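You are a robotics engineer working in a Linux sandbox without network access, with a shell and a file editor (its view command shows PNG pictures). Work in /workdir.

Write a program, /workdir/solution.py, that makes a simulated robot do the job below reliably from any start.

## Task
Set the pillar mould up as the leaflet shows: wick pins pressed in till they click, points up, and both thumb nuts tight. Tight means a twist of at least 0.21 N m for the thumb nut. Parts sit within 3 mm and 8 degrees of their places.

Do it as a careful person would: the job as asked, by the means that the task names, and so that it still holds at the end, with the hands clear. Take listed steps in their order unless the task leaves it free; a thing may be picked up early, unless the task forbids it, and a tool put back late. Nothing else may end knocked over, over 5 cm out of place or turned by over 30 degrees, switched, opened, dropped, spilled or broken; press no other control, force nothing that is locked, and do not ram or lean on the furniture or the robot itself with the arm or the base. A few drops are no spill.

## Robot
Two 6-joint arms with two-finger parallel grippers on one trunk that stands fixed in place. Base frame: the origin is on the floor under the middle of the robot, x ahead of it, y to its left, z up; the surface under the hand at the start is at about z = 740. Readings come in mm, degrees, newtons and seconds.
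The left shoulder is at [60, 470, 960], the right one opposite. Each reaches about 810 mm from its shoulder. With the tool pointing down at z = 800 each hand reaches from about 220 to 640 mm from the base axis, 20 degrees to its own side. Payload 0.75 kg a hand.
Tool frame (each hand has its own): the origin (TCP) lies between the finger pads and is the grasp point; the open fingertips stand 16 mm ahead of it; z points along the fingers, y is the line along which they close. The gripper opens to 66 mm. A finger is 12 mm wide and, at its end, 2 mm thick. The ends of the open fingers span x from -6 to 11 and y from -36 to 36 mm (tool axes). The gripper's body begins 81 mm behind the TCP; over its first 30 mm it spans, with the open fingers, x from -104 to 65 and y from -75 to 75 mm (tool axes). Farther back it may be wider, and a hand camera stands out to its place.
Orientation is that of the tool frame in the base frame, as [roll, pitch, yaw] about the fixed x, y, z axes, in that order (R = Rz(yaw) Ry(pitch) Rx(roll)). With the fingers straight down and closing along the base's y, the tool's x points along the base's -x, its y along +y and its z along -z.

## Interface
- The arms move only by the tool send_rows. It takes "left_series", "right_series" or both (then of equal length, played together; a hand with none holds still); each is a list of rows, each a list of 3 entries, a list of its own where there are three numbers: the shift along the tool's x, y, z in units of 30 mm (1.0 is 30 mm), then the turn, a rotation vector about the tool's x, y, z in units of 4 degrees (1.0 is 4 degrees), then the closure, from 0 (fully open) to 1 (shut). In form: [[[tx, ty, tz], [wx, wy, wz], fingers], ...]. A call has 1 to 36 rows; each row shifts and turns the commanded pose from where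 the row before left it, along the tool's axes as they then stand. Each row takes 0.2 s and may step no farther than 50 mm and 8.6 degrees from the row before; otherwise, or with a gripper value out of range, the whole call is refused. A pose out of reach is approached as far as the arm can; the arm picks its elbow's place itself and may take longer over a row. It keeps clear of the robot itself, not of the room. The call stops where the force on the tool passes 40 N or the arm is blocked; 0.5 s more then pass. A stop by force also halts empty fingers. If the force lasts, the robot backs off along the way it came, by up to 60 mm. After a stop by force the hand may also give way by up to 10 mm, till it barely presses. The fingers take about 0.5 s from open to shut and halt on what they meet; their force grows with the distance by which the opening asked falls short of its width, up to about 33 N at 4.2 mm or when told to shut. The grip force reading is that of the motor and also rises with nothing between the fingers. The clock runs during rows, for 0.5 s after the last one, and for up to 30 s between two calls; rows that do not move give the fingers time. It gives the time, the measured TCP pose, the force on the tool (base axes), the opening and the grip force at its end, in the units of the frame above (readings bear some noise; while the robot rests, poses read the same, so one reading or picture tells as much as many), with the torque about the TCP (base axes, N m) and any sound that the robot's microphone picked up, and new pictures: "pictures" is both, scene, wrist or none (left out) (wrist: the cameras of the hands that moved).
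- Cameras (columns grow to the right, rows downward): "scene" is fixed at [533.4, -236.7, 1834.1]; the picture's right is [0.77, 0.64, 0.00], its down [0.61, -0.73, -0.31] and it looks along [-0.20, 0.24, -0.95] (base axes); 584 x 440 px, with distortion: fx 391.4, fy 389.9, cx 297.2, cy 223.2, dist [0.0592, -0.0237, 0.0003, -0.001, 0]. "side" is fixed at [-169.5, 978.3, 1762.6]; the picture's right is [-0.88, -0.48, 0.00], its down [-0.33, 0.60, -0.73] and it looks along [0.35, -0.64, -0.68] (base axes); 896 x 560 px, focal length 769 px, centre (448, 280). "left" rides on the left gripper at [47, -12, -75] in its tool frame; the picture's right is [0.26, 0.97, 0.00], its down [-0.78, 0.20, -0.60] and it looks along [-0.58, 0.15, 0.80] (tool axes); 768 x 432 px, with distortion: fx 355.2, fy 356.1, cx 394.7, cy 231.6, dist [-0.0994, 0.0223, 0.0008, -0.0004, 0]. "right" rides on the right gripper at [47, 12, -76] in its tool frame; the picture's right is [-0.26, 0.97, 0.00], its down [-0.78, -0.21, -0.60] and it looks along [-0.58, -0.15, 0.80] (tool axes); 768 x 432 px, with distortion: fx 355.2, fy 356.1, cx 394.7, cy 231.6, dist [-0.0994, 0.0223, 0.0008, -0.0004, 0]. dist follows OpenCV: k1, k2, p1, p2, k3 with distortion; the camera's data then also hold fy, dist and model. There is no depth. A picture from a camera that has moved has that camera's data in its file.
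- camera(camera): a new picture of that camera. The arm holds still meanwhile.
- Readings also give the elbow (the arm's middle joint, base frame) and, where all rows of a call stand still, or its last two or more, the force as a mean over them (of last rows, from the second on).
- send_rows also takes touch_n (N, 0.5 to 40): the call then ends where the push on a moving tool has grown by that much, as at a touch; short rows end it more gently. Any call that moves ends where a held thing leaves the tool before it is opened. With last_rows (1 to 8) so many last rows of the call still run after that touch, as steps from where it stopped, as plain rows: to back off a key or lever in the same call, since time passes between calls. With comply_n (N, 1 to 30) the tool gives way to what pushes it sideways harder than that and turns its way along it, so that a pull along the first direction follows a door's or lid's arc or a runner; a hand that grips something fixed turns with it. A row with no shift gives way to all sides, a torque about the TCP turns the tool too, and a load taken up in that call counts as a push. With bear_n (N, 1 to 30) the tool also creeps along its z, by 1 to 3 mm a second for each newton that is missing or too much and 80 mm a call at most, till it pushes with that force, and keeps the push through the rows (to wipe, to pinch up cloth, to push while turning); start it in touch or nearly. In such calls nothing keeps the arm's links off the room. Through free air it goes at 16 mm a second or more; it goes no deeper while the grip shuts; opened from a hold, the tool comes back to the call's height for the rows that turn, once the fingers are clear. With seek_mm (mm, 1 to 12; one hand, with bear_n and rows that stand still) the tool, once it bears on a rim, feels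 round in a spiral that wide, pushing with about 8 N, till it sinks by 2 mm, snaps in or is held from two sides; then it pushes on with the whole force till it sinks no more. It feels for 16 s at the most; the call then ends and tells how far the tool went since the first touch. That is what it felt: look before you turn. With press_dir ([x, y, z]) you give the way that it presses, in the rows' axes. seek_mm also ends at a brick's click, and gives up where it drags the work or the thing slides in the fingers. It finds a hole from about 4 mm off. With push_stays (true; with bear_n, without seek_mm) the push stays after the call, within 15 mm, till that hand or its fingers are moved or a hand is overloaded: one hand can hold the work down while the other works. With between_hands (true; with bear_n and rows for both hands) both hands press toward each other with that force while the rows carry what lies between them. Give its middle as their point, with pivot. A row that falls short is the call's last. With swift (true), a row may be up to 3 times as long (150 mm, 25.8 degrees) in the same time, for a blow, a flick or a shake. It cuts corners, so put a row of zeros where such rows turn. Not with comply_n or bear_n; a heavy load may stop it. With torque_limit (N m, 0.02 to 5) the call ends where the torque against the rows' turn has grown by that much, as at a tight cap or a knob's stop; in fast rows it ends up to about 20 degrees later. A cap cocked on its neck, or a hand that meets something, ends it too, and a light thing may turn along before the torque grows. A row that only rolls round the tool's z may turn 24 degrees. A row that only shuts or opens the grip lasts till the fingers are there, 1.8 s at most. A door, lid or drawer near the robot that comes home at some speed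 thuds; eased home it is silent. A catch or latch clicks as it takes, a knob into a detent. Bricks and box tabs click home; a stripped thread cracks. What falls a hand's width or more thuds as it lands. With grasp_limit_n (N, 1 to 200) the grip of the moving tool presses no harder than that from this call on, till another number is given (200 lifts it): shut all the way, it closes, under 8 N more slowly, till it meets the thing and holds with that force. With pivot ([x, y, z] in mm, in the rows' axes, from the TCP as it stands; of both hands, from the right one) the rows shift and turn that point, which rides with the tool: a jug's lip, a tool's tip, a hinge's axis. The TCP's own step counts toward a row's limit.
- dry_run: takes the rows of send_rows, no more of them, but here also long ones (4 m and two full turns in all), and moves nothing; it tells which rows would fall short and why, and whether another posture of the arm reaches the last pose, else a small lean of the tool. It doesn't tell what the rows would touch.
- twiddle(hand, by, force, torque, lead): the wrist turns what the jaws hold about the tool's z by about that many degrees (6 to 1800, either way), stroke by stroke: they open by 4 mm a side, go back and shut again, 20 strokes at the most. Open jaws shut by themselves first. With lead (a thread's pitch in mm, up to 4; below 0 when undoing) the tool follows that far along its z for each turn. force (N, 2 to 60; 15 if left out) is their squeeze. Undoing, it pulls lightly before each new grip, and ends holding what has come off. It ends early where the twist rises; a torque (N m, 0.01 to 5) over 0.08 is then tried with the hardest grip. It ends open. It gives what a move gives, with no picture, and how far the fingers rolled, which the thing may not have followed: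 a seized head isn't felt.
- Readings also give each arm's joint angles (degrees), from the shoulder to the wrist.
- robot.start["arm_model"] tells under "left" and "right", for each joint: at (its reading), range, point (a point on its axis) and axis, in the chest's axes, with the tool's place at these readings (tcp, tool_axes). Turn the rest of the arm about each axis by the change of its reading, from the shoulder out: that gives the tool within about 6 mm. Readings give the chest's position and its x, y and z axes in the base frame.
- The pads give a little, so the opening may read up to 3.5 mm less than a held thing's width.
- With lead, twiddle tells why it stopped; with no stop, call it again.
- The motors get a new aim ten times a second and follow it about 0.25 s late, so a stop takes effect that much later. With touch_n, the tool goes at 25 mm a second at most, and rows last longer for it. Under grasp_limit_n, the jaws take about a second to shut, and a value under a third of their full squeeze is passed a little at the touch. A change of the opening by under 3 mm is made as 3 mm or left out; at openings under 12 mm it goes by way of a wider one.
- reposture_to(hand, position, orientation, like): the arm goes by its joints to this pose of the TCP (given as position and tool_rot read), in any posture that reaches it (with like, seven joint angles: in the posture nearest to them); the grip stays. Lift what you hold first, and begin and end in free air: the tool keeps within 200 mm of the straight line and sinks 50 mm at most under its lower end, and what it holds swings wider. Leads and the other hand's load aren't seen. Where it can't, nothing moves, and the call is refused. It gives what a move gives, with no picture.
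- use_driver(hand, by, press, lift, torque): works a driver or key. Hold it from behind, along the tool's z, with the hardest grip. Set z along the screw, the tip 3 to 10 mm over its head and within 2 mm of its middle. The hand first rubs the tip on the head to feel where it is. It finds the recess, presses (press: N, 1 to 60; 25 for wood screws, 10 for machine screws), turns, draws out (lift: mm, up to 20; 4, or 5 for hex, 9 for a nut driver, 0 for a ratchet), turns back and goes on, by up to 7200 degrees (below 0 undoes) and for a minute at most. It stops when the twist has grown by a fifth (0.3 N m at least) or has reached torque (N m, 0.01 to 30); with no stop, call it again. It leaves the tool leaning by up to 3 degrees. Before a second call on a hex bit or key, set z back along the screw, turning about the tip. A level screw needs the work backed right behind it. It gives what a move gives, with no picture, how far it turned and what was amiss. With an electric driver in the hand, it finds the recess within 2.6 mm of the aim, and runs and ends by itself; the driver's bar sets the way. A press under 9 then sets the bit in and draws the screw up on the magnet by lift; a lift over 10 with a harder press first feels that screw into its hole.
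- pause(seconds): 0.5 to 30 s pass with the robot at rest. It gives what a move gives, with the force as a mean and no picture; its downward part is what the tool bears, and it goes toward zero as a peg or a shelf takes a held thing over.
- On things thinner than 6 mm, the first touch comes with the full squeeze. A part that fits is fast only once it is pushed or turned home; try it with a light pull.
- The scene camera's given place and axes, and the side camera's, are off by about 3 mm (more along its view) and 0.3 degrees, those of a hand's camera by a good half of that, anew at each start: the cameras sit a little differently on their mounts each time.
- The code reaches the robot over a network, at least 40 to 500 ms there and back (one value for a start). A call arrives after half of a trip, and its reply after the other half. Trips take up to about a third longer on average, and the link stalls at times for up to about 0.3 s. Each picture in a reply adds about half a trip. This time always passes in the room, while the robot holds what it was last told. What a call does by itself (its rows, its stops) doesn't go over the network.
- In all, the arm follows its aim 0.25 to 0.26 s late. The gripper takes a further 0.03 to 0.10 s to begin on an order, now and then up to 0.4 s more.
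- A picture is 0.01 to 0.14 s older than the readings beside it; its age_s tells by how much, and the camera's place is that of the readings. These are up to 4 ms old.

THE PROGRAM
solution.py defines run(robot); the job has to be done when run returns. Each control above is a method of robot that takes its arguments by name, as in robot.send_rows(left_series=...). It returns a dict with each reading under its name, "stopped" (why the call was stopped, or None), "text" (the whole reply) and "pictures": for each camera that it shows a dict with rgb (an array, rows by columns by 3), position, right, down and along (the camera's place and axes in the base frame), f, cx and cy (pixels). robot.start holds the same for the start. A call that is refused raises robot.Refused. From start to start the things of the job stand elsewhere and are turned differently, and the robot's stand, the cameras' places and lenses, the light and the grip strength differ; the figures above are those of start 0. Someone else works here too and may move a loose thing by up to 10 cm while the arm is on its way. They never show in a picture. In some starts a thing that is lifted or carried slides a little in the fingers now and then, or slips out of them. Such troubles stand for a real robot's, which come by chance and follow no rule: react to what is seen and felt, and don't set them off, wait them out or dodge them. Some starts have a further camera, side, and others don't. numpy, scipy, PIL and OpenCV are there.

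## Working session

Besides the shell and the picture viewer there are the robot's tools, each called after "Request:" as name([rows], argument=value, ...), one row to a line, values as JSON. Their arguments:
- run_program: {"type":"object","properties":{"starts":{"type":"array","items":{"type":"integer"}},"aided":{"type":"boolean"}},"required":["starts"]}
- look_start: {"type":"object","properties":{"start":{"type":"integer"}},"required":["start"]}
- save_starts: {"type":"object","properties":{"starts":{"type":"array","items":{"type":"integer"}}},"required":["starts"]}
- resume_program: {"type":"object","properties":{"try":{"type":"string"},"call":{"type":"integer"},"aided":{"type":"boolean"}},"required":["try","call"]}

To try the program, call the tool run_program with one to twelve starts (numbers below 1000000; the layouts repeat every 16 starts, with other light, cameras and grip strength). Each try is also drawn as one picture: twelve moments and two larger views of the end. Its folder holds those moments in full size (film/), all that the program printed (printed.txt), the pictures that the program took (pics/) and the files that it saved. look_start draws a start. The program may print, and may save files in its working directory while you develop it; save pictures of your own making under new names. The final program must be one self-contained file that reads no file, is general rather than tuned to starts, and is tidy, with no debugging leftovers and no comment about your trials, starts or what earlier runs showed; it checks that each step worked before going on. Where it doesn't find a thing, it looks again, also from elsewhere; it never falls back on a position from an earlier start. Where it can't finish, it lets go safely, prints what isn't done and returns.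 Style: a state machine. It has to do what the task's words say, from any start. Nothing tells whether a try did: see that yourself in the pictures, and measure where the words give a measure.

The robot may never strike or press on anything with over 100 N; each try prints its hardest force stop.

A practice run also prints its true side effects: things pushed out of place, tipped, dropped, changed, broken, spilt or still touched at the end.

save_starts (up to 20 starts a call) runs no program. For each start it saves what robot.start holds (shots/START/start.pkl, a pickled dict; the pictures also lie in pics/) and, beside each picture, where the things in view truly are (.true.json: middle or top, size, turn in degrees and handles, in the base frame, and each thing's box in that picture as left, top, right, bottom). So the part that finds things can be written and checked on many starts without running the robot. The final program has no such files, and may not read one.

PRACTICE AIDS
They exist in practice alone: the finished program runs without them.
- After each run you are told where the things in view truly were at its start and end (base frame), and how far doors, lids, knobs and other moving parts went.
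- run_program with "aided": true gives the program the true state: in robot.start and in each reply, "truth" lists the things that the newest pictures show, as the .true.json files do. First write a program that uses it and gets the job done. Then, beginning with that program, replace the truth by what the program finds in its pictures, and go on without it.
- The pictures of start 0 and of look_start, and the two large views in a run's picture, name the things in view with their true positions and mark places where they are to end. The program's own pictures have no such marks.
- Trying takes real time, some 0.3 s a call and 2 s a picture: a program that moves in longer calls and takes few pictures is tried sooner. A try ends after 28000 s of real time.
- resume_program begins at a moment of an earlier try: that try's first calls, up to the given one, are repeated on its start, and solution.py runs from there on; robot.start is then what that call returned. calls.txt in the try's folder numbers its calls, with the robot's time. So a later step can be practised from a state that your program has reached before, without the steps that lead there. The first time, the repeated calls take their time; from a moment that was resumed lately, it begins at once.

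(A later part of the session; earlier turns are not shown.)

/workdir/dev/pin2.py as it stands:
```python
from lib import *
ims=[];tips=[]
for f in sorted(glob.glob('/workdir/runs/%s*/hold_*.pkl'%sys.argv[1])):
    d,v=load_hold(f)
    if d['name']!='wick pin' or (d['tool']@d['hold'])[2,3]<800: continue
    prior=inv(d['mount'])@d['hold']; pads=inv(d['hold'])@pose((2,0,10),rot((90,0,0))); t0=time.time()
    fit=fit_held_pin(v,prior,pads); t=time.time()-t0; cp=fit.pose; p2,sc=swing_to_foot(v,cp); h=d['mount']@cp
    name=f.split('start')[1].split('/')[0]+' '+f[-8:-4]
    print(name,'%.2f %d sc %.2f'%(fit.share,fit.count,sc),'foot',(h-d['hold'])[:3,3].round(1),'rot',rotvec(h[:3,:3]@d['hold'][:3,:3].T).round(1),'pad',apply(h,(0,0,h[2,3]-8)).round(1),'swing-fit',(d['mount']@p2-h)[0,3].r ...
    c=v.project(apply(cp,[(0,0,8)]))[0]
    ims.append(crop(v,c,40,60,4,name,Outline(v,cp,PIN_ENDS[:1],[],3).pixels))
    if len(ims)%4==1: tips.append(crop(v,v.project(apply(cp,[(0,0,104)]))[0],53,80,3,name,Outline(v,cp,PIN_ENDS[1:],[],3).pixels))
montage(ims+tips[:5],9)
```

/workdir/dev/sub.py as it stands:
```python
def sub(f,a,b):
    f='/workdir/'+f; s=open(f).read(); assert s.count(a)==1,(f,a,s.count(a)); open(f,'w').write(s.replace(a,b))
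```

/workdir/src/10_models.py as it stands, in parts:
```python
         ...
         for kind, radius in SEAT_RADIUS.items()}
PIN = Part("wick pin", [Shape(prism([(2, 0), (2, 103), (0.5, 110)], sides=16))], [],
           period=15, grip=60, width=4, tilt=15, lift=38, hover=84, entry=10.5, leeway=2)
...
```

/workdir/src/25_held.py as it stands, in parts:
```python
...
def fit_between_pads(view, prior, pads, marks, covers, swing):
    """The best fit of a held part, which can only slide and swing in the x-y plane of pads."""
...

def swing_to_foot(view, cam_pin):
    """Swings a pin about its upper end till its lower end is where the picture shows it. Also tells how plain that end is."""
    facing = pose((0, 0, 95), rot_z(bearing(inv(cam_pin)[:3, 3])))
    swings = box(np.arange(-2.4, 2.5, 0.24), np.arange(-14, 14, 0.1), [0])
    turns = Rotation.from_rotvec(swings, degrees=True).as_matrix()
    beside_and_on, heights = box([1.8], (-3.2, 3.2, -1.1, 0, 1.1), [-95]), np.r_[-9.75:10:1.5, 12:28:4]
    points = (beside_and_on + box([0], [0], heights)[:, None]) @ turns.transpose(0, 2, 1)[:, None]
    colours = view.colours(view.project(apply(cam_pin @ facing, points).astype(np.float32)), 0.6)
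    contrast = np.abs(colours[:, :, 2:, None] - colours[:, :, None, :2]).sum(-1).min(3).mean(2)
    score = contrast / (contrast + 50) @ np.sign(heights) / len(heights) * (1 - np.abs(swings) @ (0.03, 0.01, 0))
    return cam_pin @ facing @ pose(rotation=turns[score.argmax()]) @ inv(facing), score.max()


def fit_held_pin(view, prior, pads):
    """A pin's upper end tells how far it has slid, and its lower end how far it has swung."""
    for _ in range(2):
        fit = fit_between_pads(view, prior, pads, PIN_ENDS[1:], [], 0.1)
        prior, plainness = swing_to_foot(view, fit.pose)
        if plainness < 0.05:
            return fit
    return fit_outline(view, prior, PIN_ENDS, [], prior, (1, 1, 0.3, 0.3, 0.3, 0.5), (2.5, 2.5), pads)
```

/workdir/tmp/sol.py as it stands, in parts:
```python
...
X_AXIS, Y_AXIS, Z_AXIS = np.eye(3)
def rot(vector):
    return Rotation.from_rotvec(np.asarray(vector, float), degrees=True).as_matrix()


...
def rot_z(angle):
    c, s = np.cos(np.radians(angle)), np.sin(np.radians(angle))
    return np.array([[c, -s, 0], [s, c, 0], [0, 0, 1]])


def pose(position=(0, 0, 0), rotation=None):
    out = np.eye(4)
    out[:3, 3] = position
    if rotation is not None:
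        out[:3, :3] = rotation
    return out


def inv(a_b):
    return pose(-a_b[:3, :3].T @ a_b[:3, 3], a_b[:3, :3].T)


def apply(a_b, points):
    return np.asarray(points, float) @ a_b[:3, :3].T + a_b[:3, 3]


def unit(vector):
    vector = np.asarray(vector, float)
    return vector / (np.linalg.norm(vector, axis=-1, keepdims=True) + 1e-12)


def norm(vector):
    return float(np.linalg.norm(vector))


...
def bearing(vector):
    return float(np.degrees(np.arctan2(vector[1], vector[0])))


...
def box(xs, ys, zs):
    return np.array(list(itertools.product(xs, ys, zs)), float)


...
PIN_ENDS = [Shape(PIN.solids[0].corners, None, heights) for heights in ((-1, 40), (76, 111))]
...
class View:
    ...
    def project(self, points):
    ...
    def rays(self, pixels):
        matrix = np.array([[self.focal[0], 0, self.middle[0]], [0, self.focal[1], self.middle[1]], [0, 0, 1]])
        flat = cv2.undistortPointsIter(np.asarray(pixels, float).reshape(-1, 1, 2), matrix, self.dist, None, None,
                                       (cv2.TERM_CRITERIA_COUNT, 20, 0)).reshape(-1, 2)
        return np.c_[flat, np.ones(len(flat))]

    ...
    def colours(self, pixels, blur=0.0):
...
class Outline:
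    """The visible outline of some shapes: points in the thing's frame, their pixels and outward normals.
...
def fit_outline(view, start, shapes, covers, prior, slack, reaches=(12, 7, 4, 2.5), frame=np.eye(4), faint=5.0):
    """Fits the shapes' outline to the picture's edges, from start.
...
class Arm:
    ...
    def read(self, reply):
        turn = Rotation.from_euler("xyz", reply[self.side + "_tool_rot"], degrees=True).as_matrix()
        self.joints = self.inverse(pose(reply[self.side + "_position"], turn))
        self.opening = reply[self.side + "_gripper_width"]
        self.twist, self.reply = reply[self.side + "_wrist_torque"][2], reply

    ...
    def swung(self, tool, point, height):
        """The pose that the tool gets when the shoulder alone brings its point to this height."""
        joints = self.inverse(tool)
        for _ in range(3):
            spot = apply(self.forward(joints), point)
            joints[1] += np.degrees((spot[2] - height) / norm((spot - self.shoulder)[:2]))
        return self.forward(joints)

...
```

View /workdir/tmp/a.png

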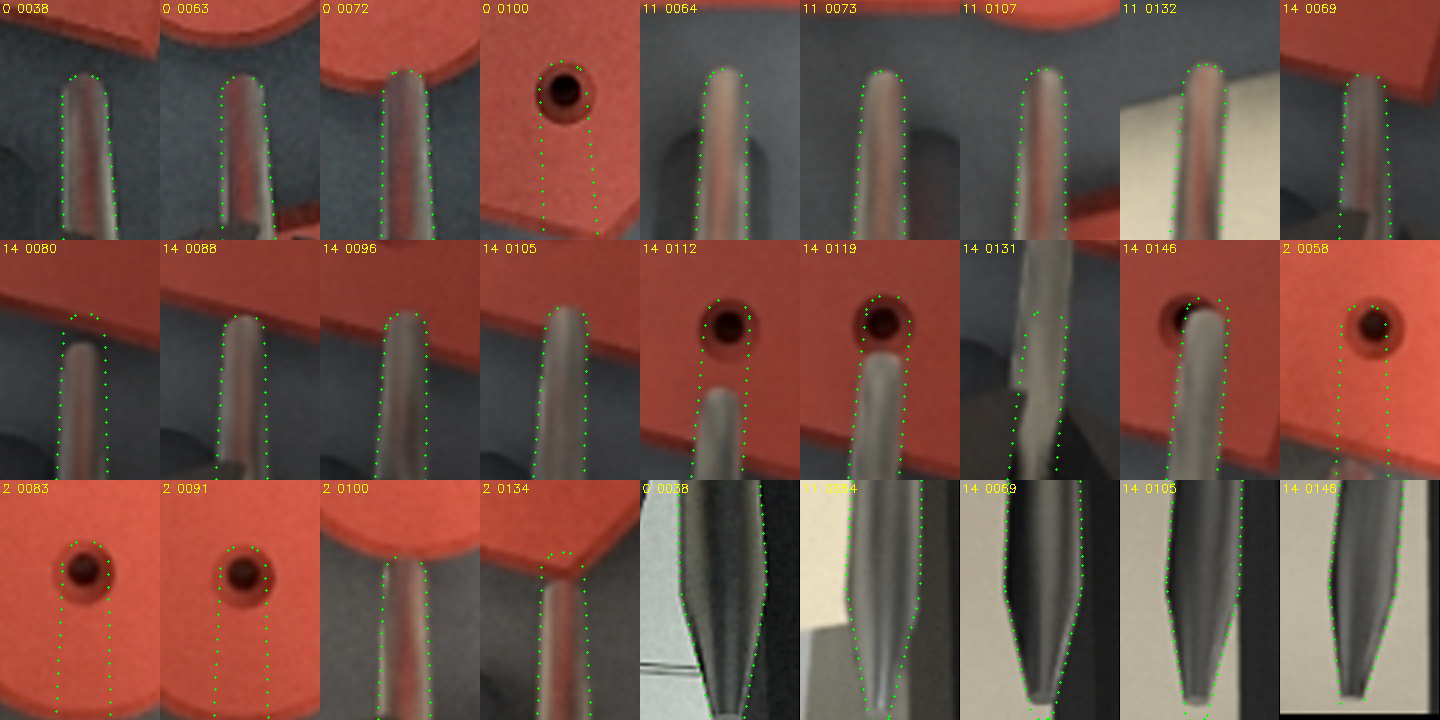

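```bash
cd /workdir/dev && python3 - <<'EOF'
from sub import sub
s=open('/workdir/src/25_held.py').read()
a=s.index('def swing_to_foot'); b=s.index('def fit_held_pin')
s=s[:a]+'''def swing_to_foot(view, cam_pin):
    """Swings a pin about its upper end till its lower end is where the picture shows it. Also tells how plain that end is."""
    facing = pose((0, 0, 95), rot_z(bearing(inv(cam_pin)[:3, 3])))
    swings = box(np.arange(-2.4, 2.5, 0.24), np.arange(-11, 11, 0.1), [0])
    turns = Rotation.from_rotvec(swings, degrees=True).as_matrix()
    beside_and_on, heights = box([1.8], (-3.2, 3.2, -1.1, 0, 1.1), [-95]), np.r_[-6.75:7:1.5, 9:29:2]
    points = (beside_and_on + box([0], [0], heights)[:, None]) @ turns.transpose(0, 2, 1)[:, None]
    beside, on = np.split(view.colours(view.project(apply(cam_pin @ facing, points).astype(np.float32)), 0.6), [2], 2)
    contrast = np.abs(on - np.clip(on, beside.min(2, keepdims=True), beside.max(2, keepdims=True))).sum(3).mean(2)
    beyond, *shaft = (contrast / (contrast + 40)).reshape(len(turns), 4, 5).mean(2).T
    score = ((shaft[0] + np.min(shaft, 0)) / 2 - beyond) * (1 - np.abs(swings) @ (0.03, 0.02, 0))
    return cam_pin @ facing @ pose(rotation=turns[score.argmax()]) @ inv(facing), score.max()


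'''+s[b:].replace('plainness < 0.05','plainness < 0.15')
open('/workdir/src/25_held.py','w').write(s)
sub('src/10_models.py','(2, 103), (0.5, 110)','(2, 104), (0.6, 110)')
EOF
python3 pin2.py 021 | cut -c1-130
```

```text
0 0038 0.86 127 sc 0.48 foot [ 2.  -0.1 -0.3] rot [-0.1  0.5 -0. ] pad [ 3.3 -0.2  8. ] swing-fit -0.28 0.80s
0 0063 0.82 115 sc 0.49 foot [0.3 0.4 0.2] rot [-0.4 -0.2  0. ] pad [2. 0. 8.] swing-fit 0.44 0.73s
0 0072 0.82 119 sc 0.55 foot [ 2.3 -0.1  0.7] rot [ 0.1  2.7 -0. ] pad [ 1.8 -0.1  8.1] swing-fit -0.21 0.71s
0 0100 0.73 106 sc 0.45 foot [3.2 0.2 0.9] rot [0.1 2.5 0. ] pad [3.2 0.3 8.1] swing-fit 0.44 0.74s
11 0064 0.91 128 sc 0.63 foot [ 1.3  0.  -0.7] rot [-0.1 -0.2  0. ] pad [ 3.9 -0.1  8.2] swing-fit 0.23 0.59s
11 0073 0.94 130 sc 0.67 foot [-0.5 -0.  -0.2] rot [-0.1 -0.9 -0. ] pad [ 3.9 -0.1  8.2] swing-fit 0.16 0.58s
11 0107 0.97 130 sc 0.59 foot [ 1.4 -0.  -0.8] rot [-0.1 -0.3  0. ] pad [ 3.8 -0.1  8.2] swing-fit 0.51 0.54s
11 0132 0.87 123 sc 0.50 foot [-4.2  0.8  0.4] rot [-0.5 -3.3  0.1] pad [1.  0.4 8.4] swing-fit -0.32 0.56s
14 0069 0.93 122 sc 0.49 foot [ 0.7 -0.1  0.4] rot [ 0.   0.2 -0. ] pad [ 2.1 -0.1  8. ] swing-fit -0.2 0.60s
14 0080 0.89 119 sc 0.53 foot [ 1.4 -0.3  0.8] rot [ 0.2  1.2 -0. ] pad [ 2.1 -0.1  8. ] swing-fit -0.1 0.60s
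14 0088 0.93 125 sc 0.59 foot [ 2.2 -0.3  0.8] rot [ 0.2  1.4 -0. ] pad [ 2.2 -0.1  8. ] swing-fit 0.16 0.59s
14 0096 0.91 128 sc 0.56 foot [ 4.9 -0.6  0.8] rot [ 0.4  4.7 -0. ] pad [ 2.  -0.1  8.1] swing-fit 0.23 0.62s
14 0105 0.79 98 sc 0.62 foot [-9.5  3.9  0.3] rot [-2.1 -4.1  0. ] pad [-6.8  2.4  8.2] swing-fit 0.57 0.59s
14 0112 0.70 89 sc 0.60 foot [-7.8  3.8 -1.1] rot [-2.4 -3.8  0. ] pad [-6.8  2.4  8.2] swing-fit 0.4 0.57s
14 0119 0.64 82 sc 0.66 foot [-7.3  4.4 -0.3] rot [-2.5 -1.2 -0. ] pad [-9.   2.7  8.1] swing-fit 0.07 0.57s
14 0131 0.96 146 sc 0.65 foot [16.1 -1.9 -1.2] rot [ 1.2 10.5 -0.3] pad [ 2.2 -0.   9.2] swing-fit 0.32 0.55s
14 0146 0.77 98 sc 0.68 foot [-7.6  3.4  0.8] rot [-1.9 -3.7  0.2] pad [-10.2   2.8   8.1] swing-fit 0.39 0.52s
2 0058 0.78 119 sc 0.37 foot [16.1 -2.3  0.7] rot [ 1.4  9.2 -0. ] pad [ 9.1 -1.   8.6] swing-fit 0.57 0.67s
2 0083 0.45 56 sc 0.53 foot [-12.8   8.7  -2.1] rot [-5.4 -8.6 -0.2] pad [-3.3  4.   8.8] swing-fit 0.16 0.64s
2 0091 0.96 137 sc 0.48 foot [-0.9  0.  -0. ] rot [-0.1 -1.1 -0. ] pad [ 3.8 -0.3  8. ] swing-fit -0.74 0.70s
2 0100 0.94 135 sc 0.51 foot [-0.8  0.1  0.1] rot [-0.  -0.1 -0. ] pad [ 3.6 -0.2  8. ] swing-fit -0.22 0.72s
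2 0134 0.89 127 sc 0.47 foot [ 3.9 -1.1 -0.2] rot [0.5 1.5 0. ] pad [ 5.3 -0.6  8. ] swing-fit -0.69 0.70s
```

View /workdir/tmp/a.png

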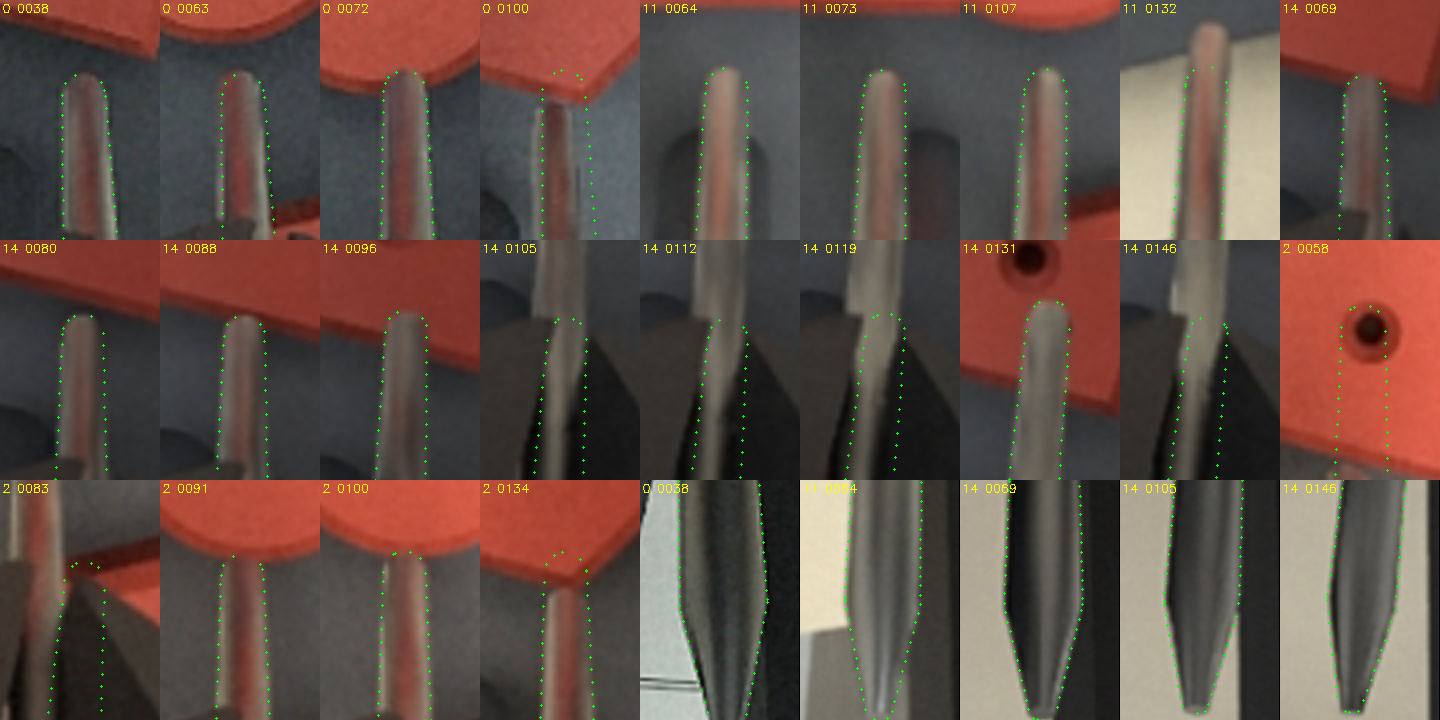

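```bash
cd /workdir/dev && python3 - <<'EOF'
from sub import sub
s=open('/workdir/src/25_held.py').read()
a=s.index('def swing_to_foot')
s=s[:a]+'''def pin_end(view, cam_pin):
    """Follows a held pin from the fingers on, as a stripe that differs from both its sides. Gives the ray to its end."""
    neck, foot = view.project(apply(cam_pin, [(0, 0, 28), (0, 0, 0)]))
    along = unit(foot - neck)
    line = neck + np.arange(0, norm(foot - neck) + 50, 0.5)[:, None] * along
    across = (np.arange(-6, 7)[:, None] + (-10, 10, -2.5, 0, 2.5))[..., None] * along[::-1] * (1, -1)
    beside, on = np.split(view.colours(line[:, None, None] + across, 0.6), [2], 2)
    contrast = np.abs(on - np.clip(on, beside.min(2, keepdims=True), beside.max(2, keepdims=True))).sum(3).mean(2).max(1)
    level = np.clip(np.median(contrast[:30]) / 3, 15, 45)
    last = np.cumsum(np.minimum(contrast, 1.5 * level) - level).argmax()
    return view.rays(line[last])[0] if 6 < last < len(line) - 6 else None


def fit_held_pin(view, prior, pads):
    """A pin's upper end tells how far it has slid, and its lower end how far it has swung."""
    fit, top = fit_between_pads(view, prior, pads, PIN_ENDS[1:], [], 0.1), pose((0, 0, 100))
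    cam_pin, ray = fit.pose, pin_end(view, prior)
    if ray is None:
        return fit
    for marks, swing, reaches in ((PIN_ENDS[1:], 0.1, (6, 4, 2.5)), (PIN_ENDS, 0.4, (2.5, 2.5))):
        for _ in range(3):
            eye, beyond = apply(inv(cam_pin), [(0, 0, 0), ray])
            spot = eye + (beyond - eye) * eye[2] / (eye[2] - beyond[2])
            miss = (spot @ pads[:3, 0] - 2) * pads[:3, 0]
            cam_pin = cam_pin @ top @ pose(rotation=rot(np.degrees(np.cross(miss, Z_AXIS)) / 100)) @ inv(top)
        fit = fit_outline(view, cam_pin, marks, [], cam_pin, (1, 1, 0.3, 0.3, 0.3, swing), reaches, pads)
        cam_pin = fit.pose
    return fit
'''
open('/workdir/src/25_held.py','w').write(s)
s=open('pin2.py').read().replace('p2,sc=swing_to_foot(v,cp); ','ray=pin_end(v,prior); sc=0;').replace("'swing-fit',(d['mount']@p2-h)[0,3].round(2),","").replace("Outline(v,cp,PIN_ENDS[:1],[],3).pixels","list(Outline(v,cp,PIN_ENDS[:1],[],3).pixels)+([v.project(ray)+(k,0) for k in (-12,-11,11,12)] if ray is not None else [])").replace('ims+tips[:5]','ims').replace(',9)',',11)').replace('40,60,4','32,50,4'); open('pin2.py','w').write(s)
EOF
python3 pin2.py 021 | cut -c1-130
```

```text
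0 0038 0.85 126 sc 0.00 foot [ 1.8 -0.  -0.3] rot [-0.2  0.4  0. ] pad [ 3.3 -0.2  8. ] 0.32s
0 0063 0.82 115 sc 0.00 foot [ 0.4 -0.1 -0. ] rot [-0.2 -0.4  0. ] pad [ 2.2 -0.2  8. ] 0.29s
0 0072 0.82 120 sc 0.00 foot [ 2.1 -0.1  0.6] rot [ 0.1  2.6 -0. ] pad [ 1.9 -0.1  8. ] 0.30s
0 0100 0.73 107 sc 0.00 foot [ 3.7 -0.1  0.5] rot [0.2 2.4 0. ] pad [3.8 0.1 8.1] 0.31s
11 0064 0.89 127 sc 0.00 foot [ 1.3  0.1 -0.7] rot [-0.2 -0.2  0. ] pad [ 3.8 -0.1  8.2] 0.23s
11 0073 0.94 131 sc 0.00 foot [-0.6  0.  -0.2] rot [-0.1 -1.  -0. ] pad [ 3.9 -0.1  8.1] 0.26s
11 0107 0.97 130 sc 0.00 foot [ 1.3 -0.1 -0.9] rot [-0.1 -0.4  0. ] pad [ 3.9 -0.2  8.2] 0.22s
11 0132 0.86 121 sc 0.00 foot [-4.1  0.8  0.3] rot [-0.5 -3.3  0.1] pad [1.1 0.3 8.4] 0.22s
14 0069 0.93 123 sc 0.00 foot [0.8 0.  0.4] rot [-0.1  0.3 -0. ] pad [ 2.1 -0.   8. ] 0.26s
14 0080 0.89 118 sc 0.00 foot [ 1.2 -0.2  0.8] rot [ 0.1  1.1 -0. ] pad [ 2.1 -0.   8. ] 0.28s
14 0088 0.92 123 sc 0.00 foot [ 2.  -0.3  0.8] rot [ 0.1  1.3 -0. ] pad [ 2.2 -0.1  8. ] 0.26s
14 0096 0.92 129 sc 0.00 foot [ 4.7 -0.4  0.7] rot [ 0.3  4.4 -0.1] pad [ 1.9 -0.   8.1] 0.27s
14 0105 0.96 136 sc 0.00 foot [ 7.9 -0.8  1.1] rot [ 0.6  5.8 -0.1] pad [1.8 0.  8.2] 0.26s
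14 0112 0.92 135 sc 0.00 foot [10.8 -1.   0.1] rot [ 0.6  7.8 -0.1] pad [1.6 0.1 8.4] 0.25s
14 0119 0.98 96 sc 0.00 foot [0.4 0.7 0.4] rot [-0.3  3.  -0. ] pad [-5.1  0.8  8.1] 0.23s
14 0131 0.70 107 sc 0.00 foot [15.1 -0.5 -1.2] rot [ 0.3  9.5 -0.3] pad [2.1 0.6 9.1] 0.23s
14 0146 1.00 97 sc 0.00 foot [-0.2  0.4  0.7] rot [-0.2  0.   0. ] pad [-6.1  1.2  8.1] 0.22s
2 0058 0.88 122 sc 0.00 foot [ 1.   0.2 -0.5] rot [-0.3 -0.7  0. ] pad [ 3.2 -0.   8. ] 0.28s
2 0083 0.87 125 sc 0.00 foot [ 1.   0.  -0.2] rot [-0.2 -0.4  0. ] pad [ 3.5 -0.1  8. ] 0.30s
2 0091 0.96 137 sc 0.00 foot [-1.   0.1 -0. ] rot [-0.1 -1.1 -0. ] pad [ 3.8 -0.3  8. ] 0.31s
2 0100 0.93 135 sc 0.00 foot [-0.8  0.1  0.1] rot [-0.  -0.1 -0. ] pad [ 3.6 -0.2  8. ] 0.31s
2 0134 0.92 130 sc 0.00 foot [ 3.1 -0.7 -0.2] rot [ 0.3  1.1 -0. ] pad [ 4.8 -0.4  8. ] 0.30s
```

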